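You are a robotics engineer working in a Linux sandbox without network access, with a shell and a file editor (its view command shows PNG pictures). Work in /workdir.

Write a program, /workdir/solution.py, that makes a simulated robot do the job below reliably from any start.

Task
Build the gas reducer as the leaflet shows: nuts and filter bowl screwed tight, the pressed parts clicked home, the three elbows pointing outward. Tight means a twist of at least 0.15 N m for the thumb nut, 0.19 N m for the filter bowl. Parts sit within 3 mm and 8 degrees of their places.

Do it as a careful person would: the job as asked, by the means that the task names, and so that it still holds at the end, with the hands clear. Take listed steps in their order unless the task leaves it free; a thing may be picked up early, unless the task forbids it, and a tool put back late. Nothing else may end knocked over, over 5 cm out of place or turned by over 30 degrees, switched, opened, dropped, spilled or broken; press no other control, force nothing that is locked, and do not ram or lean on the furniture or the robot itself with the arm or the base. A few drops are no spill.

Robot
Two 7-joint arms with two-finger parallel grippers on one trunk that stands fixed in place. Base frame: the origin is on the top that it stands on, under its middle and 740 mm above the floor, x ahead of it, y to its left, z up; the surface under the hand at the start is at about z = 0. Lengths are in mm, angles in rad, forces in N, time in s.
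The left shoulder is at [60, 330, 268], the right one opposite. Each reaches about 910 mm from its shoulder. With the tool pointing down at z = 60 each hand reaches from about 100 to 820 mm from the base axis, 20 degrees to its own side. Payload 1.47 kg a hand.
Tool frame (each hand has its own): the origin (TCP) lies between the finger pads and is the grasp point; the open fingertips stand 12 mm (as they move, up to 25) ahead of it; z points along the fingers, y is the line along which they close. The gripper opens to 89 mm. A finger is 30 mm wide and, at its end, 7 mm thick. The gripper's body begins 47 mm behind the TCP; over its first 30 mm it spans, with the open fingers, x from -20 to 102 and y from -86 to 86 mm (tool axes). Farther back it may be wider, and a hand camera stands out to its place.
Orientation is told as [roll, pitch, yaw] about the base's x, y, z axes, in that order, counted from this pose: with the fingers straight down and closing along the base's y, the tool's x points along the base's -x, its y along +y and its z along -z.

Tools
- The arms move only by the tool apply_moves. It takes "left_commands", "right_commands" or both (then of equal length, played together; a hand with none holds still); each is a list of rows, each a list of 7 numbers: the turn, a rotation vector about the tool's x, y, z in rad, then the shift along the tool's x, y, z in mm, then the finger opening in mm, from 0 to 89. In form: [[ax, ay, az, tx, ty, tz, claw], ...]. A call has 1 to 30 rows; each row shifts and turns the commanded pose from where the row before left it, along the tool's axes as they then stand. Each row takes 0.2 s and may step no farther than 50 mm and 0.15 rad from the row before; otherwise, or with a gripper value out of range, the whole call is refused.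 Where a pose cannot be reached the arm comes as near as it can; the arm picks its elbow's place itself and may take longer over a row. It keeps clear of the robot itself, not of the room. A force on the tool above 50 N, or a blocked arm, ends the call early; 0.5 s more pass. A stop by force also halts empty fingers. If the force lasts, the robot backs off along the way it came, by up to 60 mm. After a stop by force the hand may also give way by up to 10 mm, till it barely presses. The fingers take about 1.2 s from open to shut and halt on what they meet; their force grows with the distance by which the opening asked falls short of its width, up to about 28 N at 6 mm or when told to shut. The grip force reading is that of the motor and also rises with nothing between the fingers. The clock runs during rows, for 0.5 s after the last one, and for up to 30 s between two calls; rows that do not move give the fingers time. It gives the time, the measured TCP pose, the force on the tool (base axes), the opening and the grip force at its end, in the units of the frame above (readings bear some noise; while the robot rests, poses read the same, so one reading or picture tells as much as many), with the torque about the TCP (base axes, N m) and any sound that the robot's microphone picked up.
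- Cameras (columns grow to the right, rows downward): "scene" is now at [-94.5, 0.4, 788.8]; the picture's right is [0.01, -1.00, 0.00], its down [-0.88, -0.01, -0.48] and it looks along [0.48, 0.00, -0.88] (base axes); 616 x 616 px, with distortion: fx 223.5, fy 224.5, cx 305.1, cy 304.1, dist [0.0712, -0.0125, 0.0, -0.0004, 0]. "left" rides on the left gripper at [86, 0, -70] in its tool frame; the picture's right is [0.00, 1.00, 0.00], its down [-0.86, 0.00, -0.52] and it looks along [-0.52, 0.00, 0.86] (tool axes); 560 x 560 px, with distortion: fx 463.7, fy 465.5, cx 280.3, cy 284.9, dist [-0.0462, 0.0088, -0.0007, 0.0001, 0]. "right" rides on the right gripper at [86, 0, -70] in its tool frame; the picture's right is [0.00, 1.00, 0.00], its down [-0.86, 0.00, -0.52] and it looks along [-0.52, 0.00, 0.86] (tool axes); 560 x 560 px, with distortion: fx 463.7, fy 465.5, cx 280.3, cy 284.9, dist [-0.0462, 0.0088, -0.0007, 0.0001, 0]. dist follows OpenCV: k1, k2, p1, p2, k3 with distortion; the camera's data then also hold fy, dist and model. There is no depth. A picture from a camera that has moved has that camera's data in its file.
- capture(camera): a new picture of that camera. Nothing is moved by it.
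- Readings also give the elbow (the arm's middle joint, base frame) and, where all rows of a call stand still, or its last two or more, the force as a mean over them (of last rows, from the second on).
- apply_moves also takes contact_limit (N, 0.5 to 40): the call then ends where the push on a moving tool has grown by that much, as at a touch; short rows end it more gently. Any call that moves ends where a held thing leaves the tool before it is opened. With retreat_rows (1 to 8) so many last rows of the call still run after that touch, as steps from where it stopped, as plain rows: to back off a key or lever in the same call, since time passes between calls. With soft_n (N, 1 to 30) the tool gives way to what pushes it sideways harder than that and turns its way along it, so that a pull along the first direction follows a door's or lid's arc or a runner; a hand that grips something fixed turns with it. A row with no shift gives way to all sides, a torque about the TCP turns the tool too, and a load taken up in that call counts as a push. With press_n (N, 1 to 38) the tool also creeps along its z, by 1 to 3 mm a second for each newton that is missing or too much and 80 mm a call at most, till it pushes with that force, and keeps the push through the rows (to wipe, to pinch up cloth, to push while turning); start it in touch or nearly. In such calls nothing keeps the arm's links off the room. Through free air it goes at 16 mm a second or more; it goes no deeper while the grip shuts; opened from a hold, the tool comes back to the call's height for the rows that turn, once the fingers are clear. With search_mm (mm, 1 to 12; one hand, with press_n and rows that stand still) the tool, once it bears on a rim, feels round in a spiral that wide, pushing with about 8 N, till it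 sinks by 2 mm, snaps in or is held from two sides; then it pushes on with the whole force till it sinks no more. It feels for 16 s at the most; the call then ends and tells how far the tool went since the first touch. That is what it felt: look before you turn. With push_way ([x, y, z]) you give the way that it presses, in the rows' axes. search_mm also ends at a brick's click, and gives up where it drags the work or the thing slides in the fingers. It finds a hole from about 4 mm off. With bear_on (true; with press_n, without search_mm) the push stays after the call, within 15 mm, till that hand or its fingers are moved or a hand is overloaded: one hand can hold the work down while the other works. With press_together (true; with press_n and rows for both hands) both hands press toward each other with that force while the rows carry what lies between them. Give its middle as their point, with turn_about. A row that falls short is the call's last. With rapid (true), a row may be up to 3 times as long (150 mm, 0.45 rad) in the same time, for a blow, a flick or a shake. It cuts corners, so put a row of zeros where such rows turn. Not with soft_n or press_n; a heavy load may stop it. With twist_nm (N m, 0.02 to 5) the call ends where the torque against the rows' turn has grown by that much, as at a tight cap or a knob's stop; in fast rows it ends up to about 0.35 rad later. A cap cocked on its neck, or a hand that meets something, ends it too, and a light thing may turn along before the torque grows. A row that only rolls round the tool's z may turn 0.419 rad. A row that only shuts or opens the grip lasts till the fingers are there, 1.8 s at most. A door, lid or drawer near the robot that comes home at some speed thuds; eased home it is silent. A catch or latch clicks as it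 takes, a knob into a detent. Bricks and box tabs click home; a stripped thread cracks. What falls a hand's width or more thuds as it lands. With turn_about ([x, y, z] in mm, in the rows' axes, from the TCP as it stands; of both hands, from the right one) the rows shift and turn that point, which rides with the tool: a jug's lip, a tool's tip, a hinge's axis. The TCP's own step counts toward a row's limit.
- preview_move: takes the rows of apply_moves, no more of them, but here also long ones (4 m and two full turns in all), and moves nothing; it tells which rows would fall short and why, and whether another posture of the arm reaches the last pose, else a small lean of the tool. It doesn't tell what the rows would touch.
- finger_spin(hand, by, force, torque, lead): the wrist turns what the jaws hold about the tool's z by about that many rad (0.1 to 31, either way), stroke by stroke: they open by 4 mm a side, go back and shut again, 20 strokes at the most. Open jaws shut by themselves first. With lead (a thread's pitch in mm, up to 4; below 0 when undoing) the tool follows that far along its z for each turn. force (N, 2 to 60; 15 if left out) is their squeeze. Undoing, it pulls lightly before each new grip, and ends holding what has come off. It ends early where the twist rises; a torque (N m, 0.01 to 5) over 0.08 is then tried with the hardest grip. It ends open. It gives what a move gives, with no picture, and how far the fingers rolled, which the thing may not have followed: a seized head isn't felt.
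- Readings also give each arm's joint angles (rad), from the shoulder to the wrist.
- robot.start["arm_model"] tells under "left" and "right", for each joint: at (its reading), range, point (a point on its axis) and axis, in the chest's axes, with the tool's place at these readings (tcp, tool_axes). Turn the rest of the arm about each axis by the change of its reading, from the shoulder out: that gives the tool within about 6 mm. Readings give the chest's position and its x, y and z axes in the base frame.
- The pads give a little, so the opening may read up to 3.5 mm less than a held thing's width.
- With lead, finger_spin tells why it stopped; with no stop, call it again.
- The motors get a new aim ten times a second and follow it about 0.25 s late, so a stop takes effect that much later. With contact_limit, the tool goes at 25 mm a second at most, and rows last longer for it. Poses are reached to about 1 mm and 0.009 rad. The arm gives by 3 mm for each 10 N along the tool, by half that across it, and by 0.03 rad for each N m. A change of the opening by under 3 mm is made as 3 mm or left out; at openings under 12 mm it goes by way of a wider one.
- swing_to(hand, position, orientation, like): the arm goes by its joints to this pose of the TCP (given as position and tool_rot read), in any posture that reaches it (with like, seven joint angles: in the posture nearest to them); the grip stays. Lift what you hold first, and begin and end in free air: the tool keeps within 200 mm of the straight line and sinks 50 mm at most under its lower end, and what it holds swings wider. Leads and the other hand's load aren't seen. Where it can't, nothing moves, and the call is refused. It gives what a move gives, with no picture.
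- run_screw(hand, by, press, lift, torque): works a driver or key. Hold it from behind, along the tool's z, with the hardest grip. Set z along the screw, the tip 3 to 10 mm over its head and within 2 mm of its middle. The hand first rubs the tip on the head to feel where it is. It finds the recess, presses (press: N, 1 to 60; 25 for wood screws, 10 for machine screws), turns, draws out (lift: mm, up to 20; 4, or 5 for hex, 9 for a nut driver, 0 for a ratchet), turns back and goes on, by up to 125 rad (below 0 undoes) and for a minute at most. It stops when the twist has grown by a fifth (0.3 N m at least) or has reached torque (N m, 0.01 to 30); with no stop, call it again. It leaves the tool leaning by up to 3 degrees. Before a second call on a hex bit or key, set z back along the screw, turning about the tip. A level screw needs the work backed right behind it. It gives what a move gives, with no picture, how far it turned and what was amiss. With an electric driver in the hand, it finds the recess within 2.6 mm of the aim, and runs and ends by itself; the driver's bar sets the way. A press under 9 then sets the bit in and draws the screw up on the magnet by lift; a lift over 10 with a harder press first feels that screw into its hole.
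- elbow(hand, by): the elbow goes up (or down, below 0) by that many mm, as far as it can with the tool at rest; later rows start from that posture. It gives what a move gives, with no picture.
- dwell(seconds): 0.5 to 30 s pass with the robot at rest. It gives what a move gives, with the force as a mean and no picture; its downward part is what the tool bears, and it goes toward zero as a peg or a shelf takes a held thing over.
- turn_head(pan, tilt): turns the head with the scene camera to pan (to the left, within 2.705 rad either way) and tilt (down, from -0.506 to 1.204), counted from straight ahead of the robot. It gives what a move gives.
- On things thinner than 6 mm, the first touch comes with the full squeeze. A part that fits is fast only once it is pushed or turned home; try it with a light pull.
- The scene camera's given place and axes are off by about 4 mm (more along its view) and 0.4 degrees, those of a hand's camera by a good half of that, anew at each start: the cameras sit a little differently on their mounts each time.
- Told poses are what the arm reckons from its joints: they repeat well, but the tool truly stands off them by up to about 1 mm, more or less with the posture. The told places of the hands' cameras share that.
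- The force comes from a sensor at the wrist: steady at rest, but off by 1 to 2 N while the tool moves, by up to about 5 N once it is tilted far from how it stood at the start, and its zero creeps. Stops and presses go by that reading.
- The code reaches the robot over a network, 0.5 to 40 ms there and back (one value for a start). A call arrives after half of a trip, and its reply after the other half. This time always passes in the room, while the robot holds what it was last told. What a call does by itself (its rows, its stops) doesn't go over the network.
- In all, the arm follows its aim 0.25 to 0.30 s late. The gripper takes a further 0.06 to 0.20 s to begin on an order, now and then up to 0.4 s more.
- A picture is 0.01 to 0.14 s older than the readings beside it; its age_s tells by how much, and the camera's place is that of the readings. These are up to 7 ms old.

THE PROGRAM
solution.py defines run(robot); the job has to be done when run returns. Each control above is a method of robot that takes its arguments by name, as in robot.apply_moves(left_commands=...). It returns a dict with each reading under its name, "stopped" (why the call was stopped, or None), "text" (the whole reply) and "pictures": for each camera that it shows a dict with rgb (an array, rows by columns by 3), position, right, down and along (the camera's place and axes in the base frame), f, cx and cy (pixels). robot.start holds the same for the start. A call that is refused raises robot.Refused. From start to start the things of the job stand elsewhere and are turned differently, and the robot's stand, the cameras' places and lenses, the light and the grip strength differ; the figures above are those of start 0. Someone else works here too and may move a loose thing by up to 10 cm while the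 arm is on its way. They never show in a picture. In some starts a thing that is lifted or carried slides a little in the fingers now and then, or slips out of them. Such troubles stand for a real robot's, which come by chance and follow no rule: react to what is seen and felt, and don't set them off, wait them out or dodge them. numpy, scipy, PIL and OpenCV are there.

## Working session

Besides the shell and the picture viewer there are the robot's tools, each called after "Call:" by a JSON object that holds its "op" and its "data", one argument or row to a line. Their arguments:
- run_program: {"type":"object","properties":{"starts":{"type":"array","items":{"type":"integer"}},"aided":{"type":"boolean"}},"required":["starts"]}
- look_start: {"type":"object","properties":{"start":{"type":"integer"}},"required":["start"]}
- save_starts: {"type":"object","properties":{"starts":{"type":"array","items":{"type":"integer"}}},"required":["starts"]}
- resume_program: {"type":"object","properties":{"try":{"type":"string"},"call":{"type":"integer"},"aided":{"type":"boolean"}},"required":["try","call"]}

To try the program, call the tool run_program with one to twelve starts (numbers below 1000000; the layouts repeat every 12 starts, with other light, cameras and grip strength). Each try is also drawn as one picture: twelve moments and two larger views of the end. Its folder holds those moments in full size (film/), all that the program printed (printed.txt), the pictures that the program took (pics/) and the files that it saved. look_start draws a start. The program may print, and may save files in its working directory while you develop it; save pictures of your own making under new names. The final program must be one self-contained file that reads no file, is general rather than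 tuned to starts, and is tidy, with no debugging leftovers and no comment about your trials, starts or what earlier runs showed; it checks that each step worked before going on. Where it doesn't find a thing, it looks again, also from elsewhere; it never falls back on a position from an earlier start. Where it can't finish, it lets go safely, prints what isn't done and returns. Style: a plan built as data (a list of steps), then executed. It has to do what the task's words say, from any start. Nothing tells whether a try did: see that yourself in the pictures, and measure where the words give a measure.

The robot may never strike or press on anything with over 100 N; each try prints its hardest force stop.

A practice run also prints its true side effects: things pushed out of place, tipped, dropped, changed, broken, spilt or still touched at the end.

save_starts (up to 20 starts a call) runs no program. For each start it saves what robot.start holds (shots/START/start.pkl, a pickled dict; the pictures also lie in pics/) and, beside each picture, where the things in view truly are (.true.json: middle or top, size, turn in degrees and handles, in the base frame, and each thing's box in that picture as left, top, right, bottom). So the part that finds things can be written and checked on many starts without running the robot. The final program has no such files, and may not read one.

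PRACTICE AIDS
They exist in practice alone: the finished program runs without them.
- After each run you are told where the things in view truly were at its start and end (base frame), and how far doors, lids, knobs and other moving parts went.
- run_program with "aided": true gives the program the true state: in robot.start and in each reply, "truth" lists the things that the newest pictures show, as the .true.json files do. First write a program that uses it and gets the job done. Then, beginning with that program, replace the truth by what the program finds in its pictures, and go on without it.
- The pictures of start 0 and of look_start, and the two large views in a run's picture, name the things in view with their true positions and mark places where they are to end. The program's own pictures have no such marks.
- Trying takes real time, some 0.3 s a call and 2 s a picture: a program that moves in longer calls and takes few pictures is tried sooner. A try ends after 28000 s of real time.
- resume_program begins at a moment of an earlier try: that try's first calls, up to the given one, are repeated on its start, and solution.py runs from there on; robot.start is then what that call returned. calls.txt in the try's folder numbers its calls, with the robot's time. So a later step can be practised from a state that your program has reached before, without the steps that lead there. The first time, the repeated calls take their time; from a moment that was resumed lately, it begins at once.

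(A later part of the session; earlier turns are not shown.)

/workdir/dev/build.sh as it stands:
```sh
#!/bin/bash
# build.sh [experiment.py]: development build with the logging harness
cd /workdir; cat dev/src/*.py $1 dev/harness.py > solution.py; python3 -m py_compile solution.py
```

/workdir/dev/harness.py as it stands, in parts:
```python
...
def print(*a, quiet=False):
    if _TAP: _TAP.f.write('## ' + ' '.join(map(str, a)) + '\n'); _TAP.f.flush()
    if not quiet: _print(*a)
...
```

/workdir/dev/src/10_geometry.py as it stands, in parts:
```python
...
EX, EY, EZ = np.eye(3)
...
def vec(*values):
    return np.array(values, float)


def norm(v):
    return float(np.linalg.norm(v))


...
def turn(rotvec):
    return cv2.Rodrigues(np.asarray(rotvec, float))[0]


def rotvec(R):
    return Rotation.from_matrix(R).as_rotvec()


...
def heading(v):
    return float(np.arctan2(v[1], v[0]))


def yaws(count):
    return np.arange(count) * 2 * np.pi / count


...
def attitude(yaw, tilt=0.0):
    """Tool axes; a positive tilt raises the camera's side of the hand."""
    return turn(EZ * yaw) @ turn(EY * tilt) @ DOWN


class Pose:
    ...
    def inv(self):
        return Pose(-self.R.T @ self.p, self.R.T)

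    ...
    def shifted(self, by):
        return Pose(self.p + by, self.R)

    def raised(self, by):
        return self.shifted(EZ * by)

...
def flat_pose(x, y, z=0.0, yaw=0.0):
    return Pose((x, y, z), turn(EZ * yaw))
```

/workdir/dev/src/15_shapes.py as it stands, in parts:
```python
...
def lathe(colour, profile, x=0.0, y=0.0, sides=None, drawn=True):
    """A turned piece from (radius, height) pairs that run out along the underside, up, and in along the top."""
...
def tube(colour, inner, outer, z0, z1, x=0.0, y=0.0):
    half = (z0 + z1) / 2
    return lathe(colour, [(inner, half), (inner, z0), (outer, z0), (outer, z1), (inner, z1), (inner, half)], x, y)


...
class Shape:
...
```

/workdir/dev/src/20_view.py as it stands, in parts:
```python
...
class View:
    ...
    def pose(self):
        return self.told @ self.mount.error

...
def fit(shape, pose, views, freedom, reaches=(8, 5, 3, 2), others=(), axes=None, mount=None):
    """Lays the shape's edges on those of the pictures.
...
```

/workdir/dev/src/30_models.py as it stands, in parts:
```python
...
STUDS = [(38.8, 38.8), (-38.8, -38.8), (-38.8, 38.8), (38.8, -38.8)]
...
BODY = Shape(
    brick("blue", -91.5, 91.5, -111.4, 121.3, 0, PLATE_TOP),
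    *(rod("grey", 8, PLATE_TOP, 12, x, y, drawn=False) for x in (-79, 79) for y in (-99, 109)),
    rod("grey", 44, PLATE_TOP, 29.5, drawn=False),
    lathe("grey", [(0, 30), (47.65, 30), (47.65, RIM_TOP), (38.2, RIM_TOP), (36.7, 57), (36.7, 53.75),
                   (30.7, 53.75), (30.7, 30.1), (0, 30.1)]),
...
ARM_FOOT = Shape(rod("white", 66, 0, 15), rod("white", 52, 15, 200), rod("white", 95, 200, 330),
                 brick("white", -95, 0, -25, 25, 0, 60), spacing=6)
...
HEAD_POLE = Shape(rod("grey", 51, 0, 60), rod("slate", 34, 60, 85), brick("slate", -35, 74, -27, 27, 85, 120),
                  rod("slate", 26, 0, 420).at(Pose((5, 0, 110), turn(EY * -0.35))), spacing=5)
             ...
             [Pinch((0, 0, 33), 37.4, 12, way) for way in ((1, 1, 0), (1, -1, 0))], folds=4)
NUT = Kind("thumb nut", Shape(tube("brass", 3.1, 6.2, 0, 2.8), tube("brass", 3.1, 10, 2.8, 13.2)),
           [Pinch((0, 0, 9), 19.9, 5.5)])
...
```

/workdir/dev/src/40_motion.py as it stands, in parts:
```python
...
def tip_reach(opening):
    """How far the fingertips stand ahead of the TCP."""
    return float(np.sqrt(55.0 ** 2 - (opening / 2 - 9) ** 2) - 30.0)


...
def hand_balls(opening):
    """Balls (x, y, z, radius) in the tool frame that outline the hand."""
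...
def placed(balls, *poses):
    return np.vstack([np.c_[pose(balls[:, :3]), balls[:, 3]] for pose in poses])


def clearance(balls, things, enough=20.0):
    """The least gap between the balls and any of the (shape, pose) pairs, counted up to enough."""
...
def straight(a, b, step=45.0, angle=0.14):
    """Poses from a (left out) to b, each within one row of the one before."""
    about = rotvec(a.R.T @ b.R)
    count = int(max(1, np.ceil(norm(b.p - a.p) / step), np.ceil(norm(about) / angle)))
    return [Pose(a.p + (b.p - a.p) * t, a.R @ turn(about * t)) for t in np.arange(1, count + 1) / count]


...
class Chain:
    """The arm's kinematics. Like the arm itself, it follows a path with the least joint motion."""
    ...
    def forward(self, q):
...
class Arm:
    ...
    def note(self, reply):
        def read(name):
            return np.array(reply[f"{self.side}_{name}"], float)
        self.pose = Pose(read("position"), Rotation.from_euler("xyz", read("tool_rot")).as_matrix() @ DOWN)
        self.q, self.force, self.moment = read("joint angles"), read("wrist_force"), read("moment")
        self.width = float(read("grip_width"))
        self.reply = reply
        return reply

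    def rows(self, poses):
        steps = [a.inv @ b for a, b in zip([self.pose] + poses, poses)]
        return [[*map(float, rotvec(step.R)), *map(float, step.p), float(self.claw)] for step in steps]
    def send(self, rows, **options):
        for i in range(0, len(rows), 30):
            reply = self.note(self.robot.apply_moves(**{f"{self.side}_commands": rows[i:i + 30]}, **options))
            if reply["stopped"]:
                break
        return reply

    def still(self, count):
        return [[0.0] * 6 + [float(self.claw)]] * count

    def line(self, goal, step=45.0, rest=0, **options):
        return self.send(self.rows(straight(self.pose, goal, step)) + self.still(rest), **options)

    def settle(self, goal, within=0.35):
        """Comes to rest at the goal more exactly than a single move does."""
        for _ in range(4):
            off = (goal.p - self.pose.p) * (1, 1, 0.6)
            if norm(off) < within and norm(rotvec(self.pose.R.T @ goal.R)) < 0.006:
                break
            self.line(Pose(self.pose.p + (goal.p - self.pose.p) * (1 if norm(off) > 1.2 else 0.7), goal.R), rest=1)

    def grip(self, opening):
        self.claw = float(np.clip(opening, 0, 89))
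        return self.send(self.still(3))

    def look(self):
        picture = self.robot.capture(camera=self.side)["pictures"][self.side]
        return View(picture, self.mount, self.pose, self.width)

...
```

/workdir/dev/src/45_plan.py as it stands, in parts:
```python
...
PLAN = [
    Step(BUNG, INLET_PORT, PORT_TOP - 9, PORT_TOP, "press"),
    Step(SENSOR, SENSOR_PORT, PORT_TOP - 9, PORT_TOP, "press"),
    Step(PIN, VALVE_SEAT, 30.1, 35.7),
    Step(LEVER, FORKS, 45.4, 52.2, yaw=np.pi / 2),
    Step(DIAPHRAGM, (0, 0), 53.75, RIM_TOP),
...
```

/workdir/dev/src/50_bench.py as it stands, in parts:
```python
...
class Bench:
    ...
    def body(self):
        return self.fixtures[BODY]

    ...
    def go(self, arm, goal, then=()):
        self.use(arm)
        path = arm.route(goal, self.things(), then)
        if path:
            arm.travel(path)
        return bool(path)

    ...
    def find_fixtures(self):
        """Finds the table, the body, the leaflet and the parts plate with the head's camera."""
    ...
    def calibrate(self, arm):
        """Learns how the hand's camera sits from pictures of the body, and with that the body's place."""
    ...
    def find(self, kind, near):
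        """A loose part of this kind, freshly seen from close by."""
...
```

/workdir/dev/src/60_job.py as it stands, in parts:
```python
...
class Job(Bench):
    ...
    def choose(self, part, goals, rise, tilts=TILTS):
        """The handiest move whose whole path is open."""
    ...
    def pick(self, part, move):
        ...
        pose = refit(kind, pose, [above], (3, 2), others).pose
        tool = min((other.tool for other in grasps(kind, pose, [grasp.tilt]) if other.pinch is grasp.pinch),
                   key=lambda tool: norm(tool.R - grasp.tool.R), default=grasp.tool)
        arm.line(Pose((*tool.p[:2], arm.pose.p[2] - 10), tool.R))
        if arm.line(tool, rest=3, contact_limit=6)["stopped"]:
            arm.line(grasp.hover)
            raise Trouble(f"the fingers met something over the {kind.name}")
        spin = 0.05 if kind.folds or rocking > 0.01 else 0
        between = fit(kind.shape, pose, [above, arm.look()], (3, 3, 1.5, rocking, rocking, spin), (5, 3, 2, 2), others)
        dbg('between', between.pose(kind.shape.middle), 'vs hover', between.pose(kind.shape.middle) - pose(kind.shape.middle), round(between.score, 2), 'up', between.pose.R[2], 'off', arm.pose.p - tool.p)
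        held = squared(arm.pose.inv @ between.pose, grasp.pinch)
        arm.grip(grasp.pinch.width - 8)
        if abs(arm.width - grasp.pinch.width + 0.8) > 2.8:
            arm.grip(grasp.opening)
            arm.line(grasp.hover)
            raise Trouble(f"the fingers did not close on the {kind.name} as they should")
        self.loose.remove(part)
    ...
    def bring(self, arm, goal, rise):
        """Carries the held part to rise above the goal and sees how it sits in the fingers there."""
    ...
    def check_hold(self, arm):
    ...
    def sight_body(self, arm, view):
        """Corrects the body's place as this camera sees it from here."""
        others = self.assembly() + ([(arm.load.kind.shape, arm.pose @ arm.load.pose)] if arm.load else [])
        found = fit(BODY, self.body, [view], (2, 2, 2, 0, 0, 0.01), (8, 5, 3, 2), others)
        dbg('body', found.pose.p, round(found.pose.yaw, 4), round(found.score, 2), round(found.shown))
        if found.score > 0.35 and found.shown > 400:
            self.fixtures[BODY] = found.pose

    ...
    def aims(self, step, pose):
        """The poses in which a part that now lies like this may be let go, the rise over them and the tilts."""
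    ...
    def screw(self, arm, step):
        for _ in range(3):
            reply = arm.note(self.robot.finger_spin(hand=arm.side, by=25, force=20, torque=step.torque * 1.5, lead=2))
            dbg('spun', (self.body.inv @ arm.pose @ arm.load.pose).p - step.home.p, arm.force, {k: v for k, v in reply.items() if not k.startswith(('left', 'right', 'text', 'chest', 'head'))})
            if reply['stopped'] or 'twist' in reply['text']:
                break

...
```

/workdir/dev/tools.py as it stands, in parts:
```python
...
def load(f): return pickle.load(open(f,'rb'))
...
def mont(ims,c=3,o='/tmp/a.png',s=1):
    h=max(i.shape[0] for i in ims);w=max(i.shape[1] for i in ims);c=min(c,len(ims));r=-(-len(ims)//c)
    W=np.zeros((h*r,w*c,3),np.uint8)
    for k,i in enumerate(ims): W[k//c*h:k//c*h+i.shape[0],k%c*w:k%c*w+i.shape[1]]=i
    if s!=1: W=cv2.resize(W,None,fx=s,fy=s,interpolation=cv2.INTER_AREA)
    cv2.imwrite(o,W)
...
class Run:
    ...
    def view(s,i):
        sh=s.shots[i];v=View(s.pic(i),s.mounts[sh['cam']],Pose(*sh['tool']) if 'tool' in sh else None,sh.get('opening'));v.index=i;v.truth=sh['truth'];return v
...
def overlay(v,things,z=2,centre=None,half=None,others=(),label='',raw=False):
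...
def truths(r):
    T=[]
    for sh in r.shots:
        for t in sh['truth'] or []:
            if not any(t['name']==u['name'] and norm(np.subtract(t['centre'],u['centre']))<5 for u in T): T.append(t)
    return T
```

```bash
cd /workdir && cat > /tmp/t.py <<'E'
exec(open('dev/tools.py').read())
import re,collections
S=[]
for s in (0,3):
  data,_,st=load(f'runs/010_start{s}/data.pkl')
  ch={h:Chain(st['arm_model'][h],Pose(st['chest position'],np.array(st['chest axes']).T)) for h in('left','right')}
  for d in data:
    m=re.search(r'\(row (\d+): ([^;]*); short by ([\d.]+)',d['text'])
    n=int(m.group(1))-1 if m else len(d['poses'])
    c=ch[d['side']];o=ch['left' if d['side']=='right' else 'right']
    for i in range(max(0,n-3),min(n+1,len(d['poses']))):
        S.append(dict(pose=Pose(*d['poses'][i]),J=c.forward(d['q'][i])[1],O=o.forward(d['other'])[1],own=c.foot,oth=o.foot,bad=0 if i<n else (1 if 'other' in m.group(2) else 2)))
pickle.dump([{**s,'pose':(s['pose'].p,s['pose'].R)} for s in S],open('/tmp/S.pkl','wb'))
print(S[0]['O'],S[0]['J'],S[0]['pose'].p)
bad=np.array([s['bad'] for s in S])
def armballs(s): return np.array([(*p,72) for p in np.linspace(s['J'][3],s['J'][5],5)]+[(*s['J'][6],55)])
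for name,k,th in (('other',1,lambda s:[(ARM_FOOT,Pose(s['oth']))]),('pole',2,lambda s:[(HEAD_POLE,Pose())]),('own',3,lambda s:[(ARM_FOOT,Pose(s['own']))])):
    h=np.array([clearance(placed(hand_balls(34),s['pose']),th(s),150) for s in S]);a=np.array([clearance(armballs(s),th(s),150) for s in S])
    print(name,'bad hand',np.percentile(h[bad==k],[0,25,50,75,90,100]) if (bad==k).any() else '','ok hand',np.percentile(h[bad==0],[0,1,2,5,10,25]))
    if k==2: print([(round(x),round(y),S[i]['pose'].p.round().tolist()) for i,x,y in zip(np.flatnonzero(bad==k),h[bad==k],a[bad==k])])
E
python3 /tmp/t.py
```

```text
[[ 60.17 329.89 267.9 ]
 [ 60.17 329.89 267.9 ]
 [ -7.1  333.52 553.06]
 [ 33.24 365.87 562.23]
 [311.6  579.53 576.32]
 [311.6  579.53 576.32]
 [373.71 623.32 479.3 ]] [[  60.03 -330.11  267.9 ]
 [  60.03 -330.11  267.9 ]
 [  77.84 -294.25  558.15]
 [  77.17 -242.11  551.79]
 [  63.17   48.55  355.33]
 [  63.17   48.55  355.33]
 [  57.75  124.33  258.28]] [ 57.7  124.3  108.49]
other bad hand [-15.07  25.99  42.1   50.69  60.08  70.7 ] ok hand [-15.86  -1.93  16.42  31.39  45.42  70.81]
pole bad hand [  4.1   12.63  23.93  57.88 150.   150.  ] ok hand [-5.13 -1.72  0.72  8.55 16.35 43.  ]
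[(150, 141, [217.0, -282.0, 28.0]), (14, 45, [96.0, -27.0, 33.0]), (24, 32, [50.0, 106.0, 374.0]), (8, 9, [51.0, -103.0, 32.0]), (25, 13, [18.0, 95.0, 429.0]), (31, 35, [95.0, 132.0, 329.0]), (150, 150, [187.0, -357.0, 73.0]), (12, 79, [98.0, -0.0, 29.0]), (150, 150, [203.0, 366.0, 32.0]), (15, 59, [86.0, -46.0, 30.0]), (44, 24, [66.0, 95.0, 430.0]), (13, 43, [34.0, 98.0, 33.0]), (5, 45, [84.0, -28.0, 32.0]), (35, 31, [68.0, 96.0, 430.0]), (6, 40, [88.0, 25.0, 32.0]), (72, 64, [62.0, 89.0, 510.0]), (150, 150, [187.0, -351.0, 73.0]), (19, 67, [53.0, -87.0, 29.0]), (4, 29, [99.0, -9.0, 33.0])]
own bad hand  ok hand [ 28.88  45.17  53.92  72.71  85.38 127.59]
```

```bash
cd /workdir && cat > /tmp/t.py <<'E'
exec(open('dev/tools.py').read())
from scipy.optimize import minimize
from scipy.special import logsumexp
S=load('/tmp/S.pkl')
bad=np.array([s['bad'] for s in S])
def segd(P,a,b):
    t=np.clip((P-a)@(b-a)/((b-a)@(b-a)),0,1);return np.linalg.norm(P-a-t[:,None]*(b-a),axis=1).min()
def groups(s):
    T=Pose(*s['pose']);J=s['J']
    return dict(tip=T([(0,0,10)]),palm=T([(0,0,-60)]),side=T([(0,-50,-70),(0,50,-70)]),body=T([(0,0,-110)]),fl=T([(0,0,-150)]),w=T([(0,0,-200)]),w2=T([(0,0,-247)]),cam=T([(90,0,-85)]),wrist=J[5:6],fore=np.linspace(J[3],J[5],12)[:-2])
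names=list(groups(S[0]))
for k,segs in ((1,lambda s:[(s['oth'],s['O'][0]*(1,1,.55)),(s['O'][0]*(1,1,.55),s['O'][0]),(s['O'][0]*.8+s['O'][2]*.2,s['O'][2])]),):
    sel=(bad==0)|(bad==k)
    D=np.array([[segd(P,a,b) for a,b in segs(s) for P in groups(s).values()] for s in S])[sel];y=np.where(bad[sel]==k,-1,1)
    th=np.percentile(D[y>0],2,axis=0)
    for T in (8,4,2):
        f=lambda th:np.log1p(np.logaddexp(0,-y*(-logsumexp(-(D-th)/T,1)*T)/T)).sum()+1e-4*((th-100)**2).sum()
        th=minimize(f,th,method='L-BFGS-B').x
    g=(D-th).min(1);print(names);print(th.reshape(-1,len(names)).round());print(np.bincount((D-th).argmin(1)[y<0],minlength=len(th)).reshape(-1,len(names)))
    print('bad',np.sort(g[y<0])[-14:].round(),'ok',np.sort(g[y>0])[:60].round())
for s in S:
    if s['bad']==2 and norm(s['pose'][0][:2])>200: print(s['pose'][0]-s['own'],s['pose'][1][:,2],s['pose'][1][:,0],s['J'][5]-s['own'])
E
python3 /tmp/t.py
```

```text
['tip', 'palm', 'side', 'body', 'fl', 'w', 'w2', 'cam', 'wrist', 'fore']
[[ 94. 100.  96. 100. 100. 100. 100.  91. 100. 100.]
 [100. 100.  94. 100. 100. 100. 147.  90. 100. 100.]
 [149. 100. 157. 100. 100. 100. 141. 127. 100. 100.]]
[[ 0  0  0  0  0  0  0  0  0  0]
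 [ 0  0  0  0  0  0  2  0  0  0]
 [12  0 90  0  0  0 11 32  0  0]]
bad [12. 12. 14. 16. 16. 16. 16. 18. 18. 20. 24. 24. 29. 37.] ok [-36. -31. -29. -25. -25. -25. -23. -21. -19. -19. -18. -18. -17. -17. -17. -15. -15. -12. -12. -11. -10.  -9.  -9.  -8.  -8.  -8.  -7.  -7.  -6.  -6.  -5.  -5.  -5.
  -4.  -4.  -3.  -3.  -2.  -2.  -1.  -1.  -1.  -1.  -0.  -0.  -0.  -0.  -0.   0.   0.   1.   1.   1.   2.   2.   2.   2.   2.   2.   3.]
[ 157.12 -612.16   28.49] [ 0.  0. -1.] [ 0.28 -0.96  0.  ] [ 143.04 -537.45  275.31]
[ 127.08 -686.71   72.53] [-0.34 -0.27 -0.9 ] [-0.7  -0.56  0.43] [ 171.91 -554.37  289.71]
[142.88 696.05  31.81] [-0.14  0.26 -0.96] [ 0.45 -0.84 -0.3 ] [177.43 558.38 247.6 ]
[ 127.26 -681.06   72.6 ] [-0.44 -0.36 -0.83] [-0.64 -0.52  0.56] [ 206.15 -523.68  261.47]
```

```bash
cd /workdir && cat > /tmp/t.py <<'E'
exec(open('dev/tools.py').read())
from scipy.optimize import minimize
from scipy.special import logsumexp
S=load('/tmp/S.pkl')
S=[s for s in S if norm((s['pose'][0]-s['oth'])[:2])<300]
y=np.array([-1 if s['bad'] else 1 for s in S]);print(len(y),(y<0).sum())
P=np.array([s['pose'][0]-s['oth'] for s in S]);R=np.array([s['pose'][1] for s in S]);W=np.array([s['J'][5]-s['oth'] for s in S]);sg=np.array([np.sign(s['oth'][1]) for s in S])
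def gaps(v):
    L=np.array([(0,v[0],v[1]),(0,-v[0],v[1]),(v[3],0,v[4]),(0,0,v[6]),(0,0,v[8]),(0,0,v[10])]);r=v[[2,2,5,7,9,11,12]]
    X=np.concatenate([P[:,None]+np.einsum('nij,kj->nki',R,L),W[:,None]],1);X[...,1]*=sg[:,None]
    a=np.linalg.norm(X-np.clip(X[...,2:],0,v[13])*EZ,axis=2)-r
    b=np.linalg.norm(X-v[14:17],axis=2)-r-v[17]
    return np.c_[a,b]
rng=np.random.default_rng(0)
for it in range(4):
    v0=vec(50,-70,115,90,-85,100,0,100,-150,120,-247,130,130,260,0,0,220,10);v=v0+rng.normal(0,12,len(v0))*(it>0)
    for T in (8,4,2):
        f=lambda v:np.log1p(np.logaddexp(0,y*logsumexp(-gaps(v)/T,1))).sum()+2e-4*((v-v0)**2).sum()
        res=minimize(f,v,method='L-BFGS-B');v=res.x
    g=gaps(v).min(1);print(round(res.fun,1),v.round(),(g*y<0).sum(),np.sort(g[y<0])[-5:].round(),np.sort(g[y>0])[:5].round(),np.bincount(gaps(v).argmin(1)[y<0]))
E
timeout 300 python3 /tmp/t.py
```

```text
1301 152
159.0 [  38.  -48.  114.  118.  -59.   68.   36.   85. -171.  110. -269.   98.  131.  260.  -37.  -10.  316.   62.] 83 [23. 24. 25. 78. 96.] [-32. -30. -29. -29. -28.] [ 5  1  0  0  0  0  0 48 51 25  9  7  6]
159.0 [  38.  -48.  114.  118.  -59.   68.   36.   85. -171.  110. -269.   98.  130.  260.  -37.  -10.  316.   62.] 83 [23. 24. 25. 78. 96.] [-32. -30. -29. -29. -28.] [ 5  1  0  0  0  0  0 48 51 25  9  7  6]
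159.0 [  38.  -48.  114.  118.  -59.   68.   36.   85. -171.  110. -269.   98.  130.  260.  -37.  -10.  316.   62.] 83 [23. 24. 25. 78. 96.] [-32. -30. -29. -29. -28.] [ 5  1  0  0  0  0  0 48 51 25  9  7  6]
159.0 [  38.  -48.  114.  118.  -59.   68.   36.   85. -171.  110. -269.   98.  130.  260.  -37.  -10.  316.   62.] 83 [23. 24. 25. 78. 96.] [-32. -30. -29. -29. -28.] [ 5  1  0  0  0  0  0 48 51 25  9  7  6]
```

```bash
cd /workdir && python3 - <<'E'
s=open('/tmp/t.py').read()
s=s.replace("X[...,1]*=sg[:,None]","X=np.einsum('nki,nij->nkj',X,B)").replace("def gaps","B=np.array([turn(EZ*heading(s['O'][5]-s['oth'])) for s in S])\ndef gaps").replace("range(4)","range(3)")
open('/tmp/t.py','w').write(s)
E
timeout 300 python3 /tmp/t.py
```

```text
1301 152
162.5 [  39.  -45.  112.  106.  -57.   77.   45.   77. -162.  109. -236.  101.  128.  260.  -32.   -3.  310.   48.] 89 [19. 20. 21. 79. 96.] [-39. -38. -33. -31. -31.] [ 5  1  0  0  0  0  0 46 53 27  7  6  7]
162.5 [  39.  -45.  112.  106.  -57.   77.   45.   77. -162.  109. -236.  101.  128.  260.  -32.   -3.  310.   48.] 89 [19. 20. 21. 79. 96.] [-39. -38. -33. -31. -31.] [ 5  1  0  0  0  0  0 46 53 27  7  6  7]
162.5 [  39.  -45.  112.  106.  -57.   77.   45.   77. -162.  109. -236.  101.  128.  260.  -32.   -3.  310.   48.] 89 [19. 20. 21. 79. 96.] [-39. -38. -33. -31. -31.] [ 5  1  0  0  0  0  0 46 53 27  7  6  7]
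```

```bash
cd /workdir && cat > /tmp/t.py <<'E'
exec(open('dev/tools.py').read())
things=[(BODY,Pose())]
hand=np.r_[hand_balls(12),hand_balls(15)]
for z0 in (32.5,30.5):
 for L in (5,7):
  res=[]
  for tilt in (0,.2,.3,.45,.6,.8,.95):
    best=[]
    for yaw in yaws(72):
      for side in ((2,4,6,8,10,12,15) if tilt<.5 else (0,2,4)):
        R=attitude(yaw,tilt)
        # the pin's axis leaves the pad's end edge `side` mm from the corner, L below the pin's top
        tool=Pose(vec(0,16.9,z0+14.5-L)-R@vec(side-15,0,tip_reach(12)),R)
        length=min(L,side/max(np.sin(tilt),1e-6))
        if length<min(L,4.0): continue
        best.append((round(clearance(placed(hand,tool),things,6),1),round(yaw*57.3),side,round(length,1)))
    print(z0,L,tilt,sorted(best,reverse=True)[:6:2])
E
python3 /tmp/t.py | sed 's/np.float64//g'
```

```text
32.5 5 0 [(0.9, 90, 10, 5), (0.5, 65, 8, 5), (0.3, 65, 6, 5)]
32.5 5 0.2 [(1.2, 115, 4, 5), (1.2, 65, 4, 5), (1.1, 120, 4, 5)]
32.5 5 0.3 [(1.2, 115, 2, 5), (0.8, 115, 4, 5), (0.4, 120, 4, 5)]
32.5 5 0.45 [(0.9, 115, 2, (4.6)), (0.5, 120, 2, (4.6)), (0.5, 60, 2, (4.6))]
32.5 5 0.6 [(0.2, 90, 4, 5), (0.0, 85, 4, 5), (-0.2, 80, 4, 5)]
32.5 5 0.8 [(0.3, 270, 4, 5), (-0.2, 265, 4, 5), (-0.8, 260, 4, 5)]
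32.5 5 0.95 [(1.1, 270, 4, (4.9)), (0.9, 265, 4, (4.9)), (0.2, 280, 4, (4.9))]
32.5 7 0 [(0.9, 90, 10, 7), (0.4, 65, 8, 7), (0.1, 85, 10, 7)]
32.5 7 0.2 [(1.1, 115, 2, 7), (1.0, 115, 4, 7), (0.2, 120, 4, 7)]
32.5 7 0.3 [(1.2, 115, 2, (6.8)), (0.4, 120, 2, (6.8)), (0.4, 65, 4, 7)]
32.5 7 0.45 [(0.6, 115, 2, (4.6)), (0.1, 120, 2, (4.6)), (-0.2, 110, 4, 7)]
32.5 7 0.6 [(-1.7, 90, 4, 7), (-1.8, 100, 4, 7), (-1.8, 65, 4, 7)]
32.5 7 0.8 [(-1.1, 270, 4, (5.6)), (-1.3, 260, 4, (5.6)), (-1.4, 275, 4, (5.6))]
32.5 7 0.95 [(-0.1, 290, 4, (4.9)), (-0.4, 285, 4, (4.9)), (-0.6, 295, 4, (4.9))]
30.5 5 0 [(0.9, 90, 10, 5), (0.4, 65, 8, 5), (0.1, 85, 10, 5)]
30.5 5 0.2 [(1.1, 115, 2, 5), (1.0, 115, 4, 5), (0.2, 120, 4, 5)]
30.5 5 0.3 [(1.2, 115, 2, 5), (0.4, 120, 2, 5), (0.4, 65, 4, 5)]
30.5 5 0.45 [(0.6, 115, 2, (4.6)), (0.1, 120, 2, (4.6)), (-0.2, 110, 4, 5)]
30.5 5 0.6 [(-1.7, 90, 4, 5), (-1.8, 100, 4, 5), (-1.8, 65, 4, 5)]
30.5 5 0.8 [(-1.1, 270, 4, 5), (-1.3, 260, 4, 5), (-1.4, 275, 4, 5)]
30.5 5 0.95 [(-0.1, 290, 4, (4.9)), (-0.4, 285, 4, (4.9)), (-0.6, 295, 4, (4.9))]
30.5 7 0 [(0.8, 90, 10, 7), (0.2, 65, 8, 7), (0.1, 70, 8, 7)]
30.5 7 0.2 [(0.1, 115, 4, 7), (-0.1, 110, 6, 7), (-0.1, 70, 6, 7)]
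30.5 7 0.3 [(1.1, 115, 2, (6.8)), (0.2, 120, 2, (6.8)), (-0.0, 115, 4, 7)]
30.5 7 0.45 [(-0.4, 110, 2, (4.6)), (-0.6, 115, 2, (4.6)), (-1.0, 120, 2, (4.6))]
30.5 7 0.6 [(-2.3, 90, 4, 7), (-2.5, 115, 4, 7), (-2.5, 80, 4, 7)]
30.5 7 0.8 [(-2.3, 270, 4, (5.6)), (-2.5, 190, 4, (5.6)), (-2.6, 340, 4, (5.6))]
30.5 7 0.95 [(-1.0, 285, 4, (4.9)), (-1.4, 290, 4, (4.9)), (-1.6, 295, 4, (4.9))]
```

```bash
cd /workdir && cat > dev/e6.py <<'E'

def run(robot):
    job = Job(robot)
    job.find_fixtures()
    arm = job.arms[0]
    job.calibrate(arm)
    for yaw, side in ((-90, 20), (-115, 23)):
        R = attitude(np.radians(yaw))
        rel = Pose(vec(0, 16.9, 40.5) - R @ vec(side - 15, 0, tip_reach(12)), R)
        arm.claw = 12.3
        job.go(arm, (job.body @ rel).raised(45))
        job.sight_body(arm, arm.look())
        tool = job.body @ rel
        for dy in (0, -1, 1, -2, 2):
            t = tool.shifted(EY * dy)
            arm.line(t.raised(16), rest=2)
            r = arm.line(t, step=1, rest=2, contact_limit=3)
            print('down', yaw, dy, (job.body.inv @ arm.pose).p - rel.p, arm.force, bool(r['stopped']))
            arm.look()
            if not r['stopped']: break
        else:
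            arm.line(tool.raised(45)); continue
        for opening in (12.3, 15.4):
            arm.grip(opening)
            for way in (EY, -EY, EX, -EX):
                arm.line(t, rest=2)
                r = arm.line(t.shifted(way * 6), step=.6, contact_limit=2)
                arm.line(arm.pose.shifted(way * 1.0), rest=2)
                print(' side', arm.width, way, (job.body.inv @ arm.pose).p - rel.p, arm.force, bool(r['stopped']))
            arm.line(t, rest=2)
        arm.line(tool.raised(45), rest=2)
E
dev/build.sh dev/e6.py
```

```text
(no output)
```

Call:
{"op": "run_program", "data": {
  "starts": [1],
  "aided": true
}}

```text
start 1: the program ran to its end; ended at 107 s after 71 calls; force stops 0; side effects: none; picture: runs/011_start1/film.png
truly, at the start (base frame, mm): valve pin middle [366.0, 371.0, 7.0], turned -64.0 degrees; valve lever middle [242.0, 648.0, 4.0], turned 41.0 degrees; diaphragm middle [392.0, 482.0, 11.0], turned 158.0 degrees; main spring middle [348.0, 571.0, 15.0], turned 10.0 degrees; spring seat middle [472.0, 268.0, 7.0], turned -164.0 degrees; reducer cover middle [257.0, 421.0, 27.0], turned -173.0 degrees; filter element middle [467.0, 200.0, 13.0], turned -158.0 degrees; ring magnet middle [469.0, 312.0, 5.0], turned -173.0 degrees; thumb nut middle [463.0, 42.0, 7.0], turned -22.0 degrees; thumb nut middle [478.0, -144.0, 7.0], turned -14.0 degrees; thumb nut middle [368.0, -21.0, 7.0], turned -154.0 degrees; adjuster cap middle [347.0, -214.0, 7.0], turned -1.0 degrees; filter bowl middle [446.0, 382.0, 19.0], turned 83.0 degrees; water elbow middle [153.0, 38.0, 9.0], turned 75.0 degrees; water elbow middle [359.0, -173.0, 9.0], turned -71.0 degrees; gas elbow middle [174.0, -197.0, 8.0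], turned -6.0 degrees
truly, at the end (base frame, mm): valve lever middle [242.0, 648.0, 4.0], turned 41.0 degrees; diaphragm middle [392.0, 482.0, 11.0], turned 158.0 degrees; main spring middle [348.0, 571.0, 15.0], turned 10.0 degrees; reducer cover middle [257.0, 421.0, 27.0], turned -173.0 degrees; filter element middle [467.0, 200.0, 13.0], turned -158.0 degrees; thumb nut middle [89.0, 20.0, 7.0], turned -168.0 degrees; thumb nut middle [463.0, 42.0, 7.0], turned -22.0 degrees; thumb nut middle [478.0, -144.0, 7.0], turned -14.0 degrees; thumb nut middle [368.0, -21.0, 7.0], turned -154.0 degrees; adjuster cap middle [347.0, -214.0, 7.0], turned -1.0 degrees; filter bowl middle [446.0, 382.0, 19.0], turned 83.0 degrees; water elbow middle [153.0, 38.0, 9.0], turned 75.0 degrees; water elbow middle [359.0, -173.0, 9.0], turned -71.0 degrees; gas elbow middle [174.0, -197.0, 8.0], turned -6.0 degrees; temperature sensor middle [362.0, 43.0, 8.0], turned -31.0 degrees; inlet bung middle [133.0, 237.0, 9.0], turned 152.0 degrees
down -90 0 [ 0.44 -0.05  0.07] [0.  0.  0.1] False
 side 12.0 [0. 1. 0.] [0.24 1.75 0.17] [ 0.5 -2.6 -0.6] True
 side 12.0 [-0. -1. -0.] [ 0.04 -0.95 -0.03] [-0.6  3.   1. ] True
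 side 11.6 [1. 0. 0.] [ 4.14 -0.85  0.07] [-1.7 -2.   0.3] True
 side 11.6 [-1. -0. -0.] [-4.26 -0.95 -0.03] [ 2.1 -1.4 -0.6] True
 side 14.8 [0. 1. 0.] [ 0.14  1.05 -0.13] [ 0.2 -2.5 -0.4] True
 side 15.2 [-0. -1. -0.] [-0.36 -0.75 -0.13] [-0.6  3.1  1. ] True
 side 15.2 [1. 0. 0.] [ 0.84 -0.85 -0.43] [-1.6  2.   0.6] True
 side 14.8 [-1. -0. -0.] [-2.46 -0.45  0.67] [ 2.  -1.5 -0.7] True
down -115 0 [-0.05 -0.24  2.58] [-0.1  0.6  0.2] True
down -115 -1 [ 0.25 -1.34  3.98] [-0.4  0.2  0.5] True
down -115 1 [ 0.55  0.76 10.68] [-0.3 -0.7 -0.2] True
down -115 -2 [-0.25 -1.54  3.98] [-0.4  0.2  0.7] True
down -115 2 [ 0.35  2.56 13.58] [ 0.  -0.2  0.4] True
real 86s, in calls 82s, pictures 12
```

```bash
cd /workdir && cat > /tmp/t.py <<'E'
exec(open('dev/tools.py').read())
r=Run(9,0)
print({t['name']:(t['size'],t.get('foot_top_z')) for t in truths(r)})
print([t for t in r.shots[52]['truth'] if 'nut' in t['name']][:2])
ims=[]
for i in (49,50,51,52,97,124):
    v=r.view(i)
    if i<51: p=flat_pose(146.5,-79);f=fit(NUT.shape,p,[v],(3,3,0,0,0,0));oth=[]
    elif i==51: f=fit(NUT.shape,v.tool@r.view(50).tool.inv@p,[v],(3,3,3,0,0,0));print('in tool',v.tool.inv(f.pose.p),r.view(50).tool.inv(p.p))
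    else:
        B=fit(BODY,flat_pose(345,-.3),[v],(2,2,2,0,0,.01)).pose;oth=[(BODY,B)];f=fit(NUT.shape,B@flat_pose(*STUDS[1 if i<100 else 3],65.5),[v],(.1,.1,2,0,0,0),others=oth)
    p=f.pose;print(i,f.pose.p,f.score)
    ims.append(overlay(v,[(NUT.shape,f.pose)],4,f.pose(NUT.shape.middle),60,oth,label=str(i)))
mont(ims,3)
E
python3 /tmp/t.py
```

```text
{'valve lever': ([44.0, 28.0, 8.0], [33.0, 55.0]), 'diaphragm': ([72.0, 72.0, 22.0], [0.0, 22.0]), 'main spring': ([25.0, 24.0, 30.0], [0.0, 30.0]), 'spring seat': ([25.0, 25.0, 14.0], [0.0, 14.0]), 'reducer cover': ([99.0, 99.0, 53.0], [0.0, 53.0]), 'filter element': ([24.0, 24.0, 26.0], [38.0, 64.0]), 'ring magnet': ([21.0, 21.0, 10.0], [64.0, 74.0]), 'thumb nut': ([20.0, 20.0, 13.0], [66.0, 79.0]), 'adjuster cap': ([21.0, 21.0, 13.0], [45.0, 67.0]), 'filter bowl': ([38.0, 38.0, 50.0], [32.0, 82.0]), 'water elbow': ([40.0, 19.0, 33.0], [33.0, 66.0]), 'gas elbow': ([19.0, 40.0, 33.0], [33.0, 66.0]), 'temperature sensor': ([19.0, 16.0, 35.0], [-4.0, 21.0]), 'valve pin': ([12.0, 12.0, 14.0], [0.0, 15.0])}
[{'name': 'thumb nut', 'centre': [384.0, 39.0, 73.0], 'size': [20.0, 20.0, 13.0], 'yaw': -112.0, 'tilt': 0, 'foot_top_z': [66.0, 79.0]}, {'name': 'thumb nut', 'centre': [306.0, -39.0, 73.0], 'size': [20.0, 20.0, 13.0], 'yaw': -157.0, 'tilt': 0, 'foot_top_z': [66.0, 79.0]}]
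49 [146.42 -79.19   0.  ] 0.7719086103320248
50 [146.28 -79.     0.  ] 0.547651773109028
in tool [-3.08  0.27 31.76] [ 0.22  0.   28.2 ]
51 [304.5  -36.03  88.44] 0.6676059495627923
52 [306.3  -39.36  64.94] 0.7453600783576028
97 [306.63 -39.82  65.58] 0.6657476745063053
124 [383.3  -39.1   65.66] 0.6424302812190601
```

View /tmp/a.png

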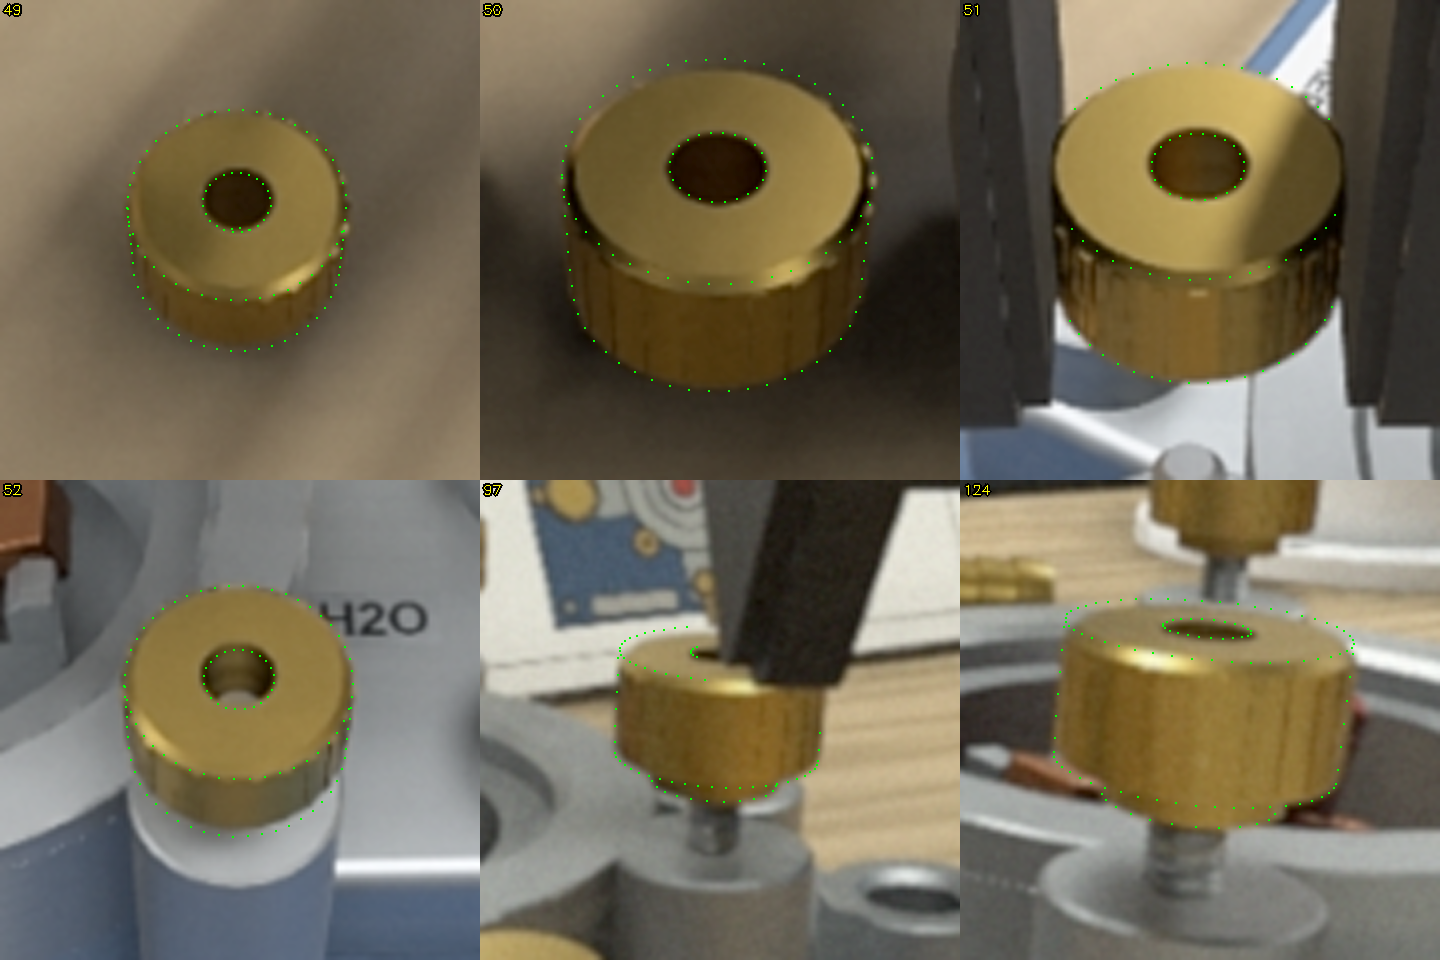

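```bash
cd /workdir && python3 - <<'E'
import re
p='dev/src/40_motion.py';s=open(p).read()
s=s.replace('''        self.width = float(read("grip_width"))
        self.reply = reply
        return reply

    def rows(self, poses):
        steps = [a.inv @ b for a, b in zip([self.pose] + poses, poses)]''','''        self.width = float(read("grip_width"))
        self.aim = self.pose  # the commanded pose, from which rows count
        return reply

    def rows(self, poses):
        steps = [a.inv @ b for a, b in zip([self.aim] + poses, poses)]''')
s=s.replace('''        for i in range(0, len(rows), 30):
            reply = self.note(self.robot.apply_moves(**{f"{self.side}_commands": rows[i:i + 30]}, **options))
            if reply["stopped"]:
                break
        return reply
''','''        for i in range(0, len(rows), 30):
            aim, batch = self.aim, rows[i:i + 30]
            for row in batch:
                aim = aim @ Pose(row[3:6], turn(row[:3]))
            reply = self.note(self.robot.apply_moves(**{f"{self.side}_commands": batch}, **options))
            if reply["stopped"] or "out of reach" in reply["text"] or "press_n" in options:
                break
            self.aim = aim
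        return reply

    def trim(self):
        """At rest in free air, draws the reckoned aim toward the measured pose."""
        self.aim = Pose((self.aim.p + self.pose.p) / 2, turn(rotvec(self.pose.R @ self.aim.R.T) / 2) @ self.aim.R)
''')
s=s.replace("straight(self.pose, goal, step)","straight(self.aim, goal, step)")
a=s.index("    def settle(");b=s.index("    def grip(")
s=s[:a]+s[b:]
open(p,'w').write(s)
p='dev/src/30_models.py';s=open(p).read()
s=s.replace('''Shape(tube("brass", 3.1, 6.2, 0, 2.8), tube("brass", 3.1, 10, 2.8, 13.2))''','''Shape(lathe("brass", [(3.1, 6), (3.1, 0), (6.2, 0), (6.2, 3), (9.1, 3), (9.9, 3.8), (9.9, 12.3), (9.1, 13.1), (3.1, 13.1), (3.1, 6)]))''')
open(p,'w').write(s)
p='dev/src/60_job.py';s=open(p).read()
s=s.replace("(3, 3, 1.5, rocking","(3, 3, 0.5 + 10 * rocking, rocking")
open(p,'w').write(s)
E
cat > dev/e7.py <<'E'

def run(robot):
    job = Job(robot)
    job.find_fixtures()
    for arm in job.arms: job.calibrate(arm)
    step = PLAN[1] if job.body.p[1] > 150 else PLAN[8] if job.body.p[1] > 50 else PLAN[13]
    part = job.find(step.kind, job.body((0, -200, 0)))
    move = job.choose(part, *job.aims(step, part.pose)); arm = move.arm
    job.pick(part, move)
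    wanted = job.body.inv @ move.goal
    for mode, d in (('push', (0, 0)), ('push', (1.5, 0)), ('push', (0, 1.5)), ('push', (-1.5, 0)), ('push', (0, -1.5)), ('push', (3.5, 0)), ('search', (1.5, 0)), ('search', (0, -3)), ('search', (-3, 0)), ('soft', (0, 1.8)), ('soft', (1.8, 0))):
        job.sight_body(arm, job.bring(arm, job.body @ wanted, move.rise)); arm.trim()
        tool = (job.body @ wanted @ arm.load.pose.inv).shifted(vec(*d, step.mouth - wanted.p[2]))
        arm.line(tool.raised(4), step=10, rest=2); arm.trim(); free = arm.force
        def say(tag, r):
            print(step.kind.name[:6], mode, d, tag, ((job.body.inv @ arm.pose @ arm.load.pose).p - vec(*step.place, step.mouth)).round(1), (arm.force - free).round(1), (rotvec(arm.pose.R @ tool.R.T) * 57.3).round(1), str(r['stopped'])[:30], {k: v for k, v in r.items() if not k.startswith(('left', 'right', 'text', 'chest', 'head', 'truth', 'pic', 'stopped'))}, quiet=True)
        r = arm.line(tool.raised(-6), step=1.2, contact_limit=3); say('touch', r)
        if r['stopped']:
            way = (arm.pose.R.T @ -EZ).tolist()
            if mode == 'push':
                for i in range(3):
                    say('push', arm.line(arm.aim.raised(-1.2), rest=2))
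                    if norm(arm.force - free) > 9: break
            elif mode == 'search':
                say('search', arm.send(arm.still(4), press_n=6, search_mm=4, push_way=way))
            else:
                say('soft', arm.send(arm.still(8), press_n=6, soft_n=1.5, push_way=way))
        arm.line(arm.aim.raised(14), step=5)
    arm.line(arm.aim.raised(10), rest=2); job.check_hold(arm)
E
dev/build.sh dev/e7.py
```

```text
(no output)
```

Call:
{"op": "run_program", "data": {
  "starts": [1,3,0],
  "aided": true
}}

```text
start 1: the program ran to its end; ended at 203 s after 137 calls; force stops 0; side effects: red sensor is still touched; picture: runs/012_start1/film.png
truly, at the start (base frame, mm): valve pin middle [366.0, 371.0, 7.0], turned -64.0 degrees; valve lever middle [242.0, 648.0, 4.0], turned 41.0 degrees; diaphragm middle [392.0, 482.0, 11.0], turned 158.0 degrees; main spring middle [348.0, 571.0, 15.0], turned 10.0 degrees; spring seat middle [472.0, 268.0, 7.0], turned -164.0 degrees; reducer cover middle [257.0, 421.0, 27.0], turned -173.0 degrees; filter element middle [467.0, 200.0, 13.0], turned -158.0 degrees; ring magnet middle [469.0, 312.0, 5.0], turned -173.0 degrees; thumb nut middle [463.0, 42.0, 7.0], turned -22.0 degrees; thumb nut middle [478.0, -144.0, 7.0], turned -14.0 degrees; thumb nut middle [368.0, -21.0, 7.0], turned -154.0 degrees; adjuster cap middle [347.0, -214.0, 7.0], turned -1.0 degrees; filter bowl middle [446.0, 382.0, 19.0], turned 83.0 degrees; water elbow middle [153.0, 38.0, 9.0], turned 75.0 degrees; water elbow middle [359.0, -173.0, 9.0], turned -71.0 degrees; gas elbow middle [174.0, -197.0, 8.0], turned -6.0 degrees
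truly, at the end (base frame, mm): diaphragm middle [392.0, 482.0, 11.0], turned 158.0 degrees; spring seat middle [472.0, 268.0, 7.0], turned -164.0 degrees; reducer cover middle [257.0, 421.0, 27.0], turned -173.0 degrees; filter element middle [467.0, 200.0, 13.0], turned -158.0 degrees; ring magnet middle [469.0, 312.0, 5.0], turned -173.0 degrees; thumb nut middle [89.0, 20.0, 7.0], turned -168.0 degrees; thumb nut middle [463.0, 42.0, 7.0], turned -22.0 degrees; thumb nut middle [478.0, -144.0, 7.0], turned -14.0 degrees; thumb nut middle [368.0, -21.0, 7.0], turned -154.0 degrees; adjuster cap middle [347.0, -214.0, 7.0], turned -1.0 degrees; filter bowl middle [446.0, 382.0, 19.0], turned 83.0 degrees; water elbow middle [153.0, 38.0, 9.0], turned 75.0 degrees; water elbow middle [359.0, -173.0, 9.0], turned -71.0 degrees; gas elbow middle [174.0, -197.0, 8.0], turned -6.0 degrees; temperature sensor middle [417.0, 182.0, 77.0], turned -61.0 degrees; inlet bung middle [133.0, 237.0, 9.0], turned 152.0 degrees
real 217s, in calls 203s, pictures 23

start 3: the program crashed; ended at 91 s after 54 calls; force stops 0; side effects: none; picture: runs/012_start3/film.png
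truly, at the start (base frame, mm): valve pin middle [387.0, 286.0, 7.0], turned -27.0 degrees; valve lever middle [175.0, 300.0, 4.0], turned 175.0 degrees; diaphragm middle [220.0, 470.0, 11.0], turned 126.0 degrees; main spring middle [466.0, 154.0, 15.0], turned 151.0 degrees; spring seat middle [337.0, 313.0, 7.0], turned -76.0 degrees; reducer cover middle [358.0, 522.0, 27.0], turned -62.0 degrees; filter element middle [368.0, 387.0, 13.0], turned 39.0 degrees; ring magnet middle [435.0, 313.0, 5.0], turned -144.0 degrees; thumb nut middle [363.0, -229.0, 7.0], turned -166.0 degrees; thumb nut middle [368.0, -79.0, 7.0], turned 166.0 degrees; thumb nut middle [347.0, -312.0, 7.0], turned 166.0 degrees; thumb nut middle [372.0, -130.0, 7.0], turned -100.0 degrees; adjuster cap middle [477.0, 51.0, 7.0], turned 84.0 degrees; filter bowl middle [472.0, 421.0, 19.0], turned 179.0 degrees; water elbow middle [147.0, -139.0, 9.0], turned -121.0 degrees; water elbow middle [439.0, -77.0, 9.0], turned -119.0 degrees
truly, at the end (base frame, mm): valve pin middle [387.0, 286.0, 7.0], turned -27.0 degrees; valve lever middle [175.0, 300.0, 4.0], turned 175.0 degrees; main spring middle [466.0, 154.0, 15.0], turned 151.0 degrees; spring seat middle [337.0, 313.0, 7.0], turned -76.0 degrees; reducer cover middle [358.0, 522.0, 27.0], turned -62.0 degrees; filter element middle [368.0, 387.0, 13.0], turned 39.0 degrees; ring magnet middle [435.0, 313.0, 5.0], turned -144.0 degrees; thumb nut middle [363.0, -229.0, 7.0], turned -166.0 degrees; thumb nut middle [384.0, 139.0, 78.0], turned 157.0 degrees; thumb nut middle [347.0, -312.0, 7.0], turned 166.0 degrees; thumb nut middle [372.0, -130.0, 7.0], turned -100.0 degrees; adjuster cap middle [477.0, 51.0, 7.0], turned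 84.0 degrees; filter bowl middle [472.0, 421.0, 19.0], turned 179.0 degrees; water elbow middle [147.0, -139.0, 9.0], turned -121.0 degrees; water elbow middle [439.0, -77.0, 9.0], turned -119.0 degrees; gas elbow middle [160.0, 91.0, 8.0], turned 50.0 degrees
real 91s, in calls 81s, pictures 12
Traceback (most recent call last):
  File "solution.py", line 1788, in run
    try: _inner(_TAP)
         ~~~~~~^^^^^^
  File "solution.py", line 1727, in run
    job.sight_body(arm, job.bring(arm, job.body @ wanted, move.rise)); arm.trim()
                        ~~~~~~~~~^^^^^^^^^^^^^^^^^^^^^^^^^^^^^^^^^^^
  File "solution.py", line 1504, in bring
    self.carry(arm, path)
    ~~~~~~~~~~^^^^^^^^^^^
  File "solution.py", line 1491, in carry
    arm.travel(path, rest)
    ~~~~~~~~~~^^^^^^^^^^^^
  File "solution.py", line 1074, in travel
    raise Trouble(f"the {self.side} arm was stopped: {reply['stopped']}")
<run_path>.Trouble: the right arm was stopped: stopped in row 4 (right hand): the held thing left the tool; the commanded pose is now the measured one

start 0: the program ran to its end; ended at 200 s after 137 calls; force stops 0; side effects: red filter is still touched; picture: runs/012_start0/film.png
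truly, at the start (base frame, mm): valve lever middle [279.0, 156.0, 4.0], turned 0.0 degrees; diaphragm middle [293.0, 343.0, 11.0], turned -23.0 degrees; main spring middle [122.0, 28.0, 15.0], turned 141.0 degrees; spring seat middle [405.0, 202.0, 7.0], turned 21.0 degrees; reducer cover middle [482.0, 302.0, 27.0], turned 124.0 degrees; filter element middle [466.0, -63.0, 13.0], turned -42.0 degrees; ring magnet middle [277.0, 230.0, 5.0], turned -80.0 degrees; thumb nut middle [482.0, -165.0, 7.0], turned -111.0 degrees; thumb nut middle [194.0, -399.0, 7.0], turned 75.0 degrees; thumb nut middle [147.0, -79.0, 7.0], turned -150.0 degrees; thumb nut middle [363.0, -329.0, 7.0], turned 129.0 degrees; adjuster cap middle [427.0, -161.0, 7.0], turned -120.0 degrees; filter bowl middle [202.0, 18.0, 19.0], turned 166.0 degrees; water elbow middle [475.0, -340.0, 9.0], turned 113.0 degrees; water elbow middle [378.0, -392.0, 9.0], turned 137.0 degrees; gas elbow middle [402.0, -248.0, 8.0], turned 23.0 degrees
truly, at the end (base frame, mm): valve lever middle [279.0, 156.0, 4.0], turned 0.0 degrees; diaphragm middle [293.0, 343.0, 11.0], turned -23.0 degrees; main spring middle [122.0, 28.0, 15.0], turned 141.0 degrees; spring seat middle [405.0, 202.0, 7.0], turned 21.0 degrees; reducer cover middle [482.0, 302.0, 27.0], turned 124.0 degrees; filter element middle [346.0, 88.0, 107.0], turned -37.0 degrees; ring magnet middle [277.0, 230.0, 5.0], turned -80.0 degrees; thumb nut middle [482.0, -165.0, 7.0], turned -111.0 degrees; thumb nut middle [147.0, -79.0, 7.0], turned -150.0 degrees; thumb nut middle [363.0, -329.0, 7.0], turned 129.0 degrees; adjuster cap middle [427.0, -161.0, 7.0], turned -120.0 degrees; filter bowl middle [202.0, 18.0, 19.0], turned 166.0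 degrees; water elbow middle [475.0, -340.0, 9.0], turned 113.0 degrees; water elbow middle [378.0, -392.0, 9.0], turned 137.0 degrees; gas elbow middle [402.0, -248.0, 8.0], turned 23.0 degrees; temperature sensor middle [70.0, -160.0, 8.0], turned 100.0 degrees
real 230s, in calls 209s, pictures 25
```

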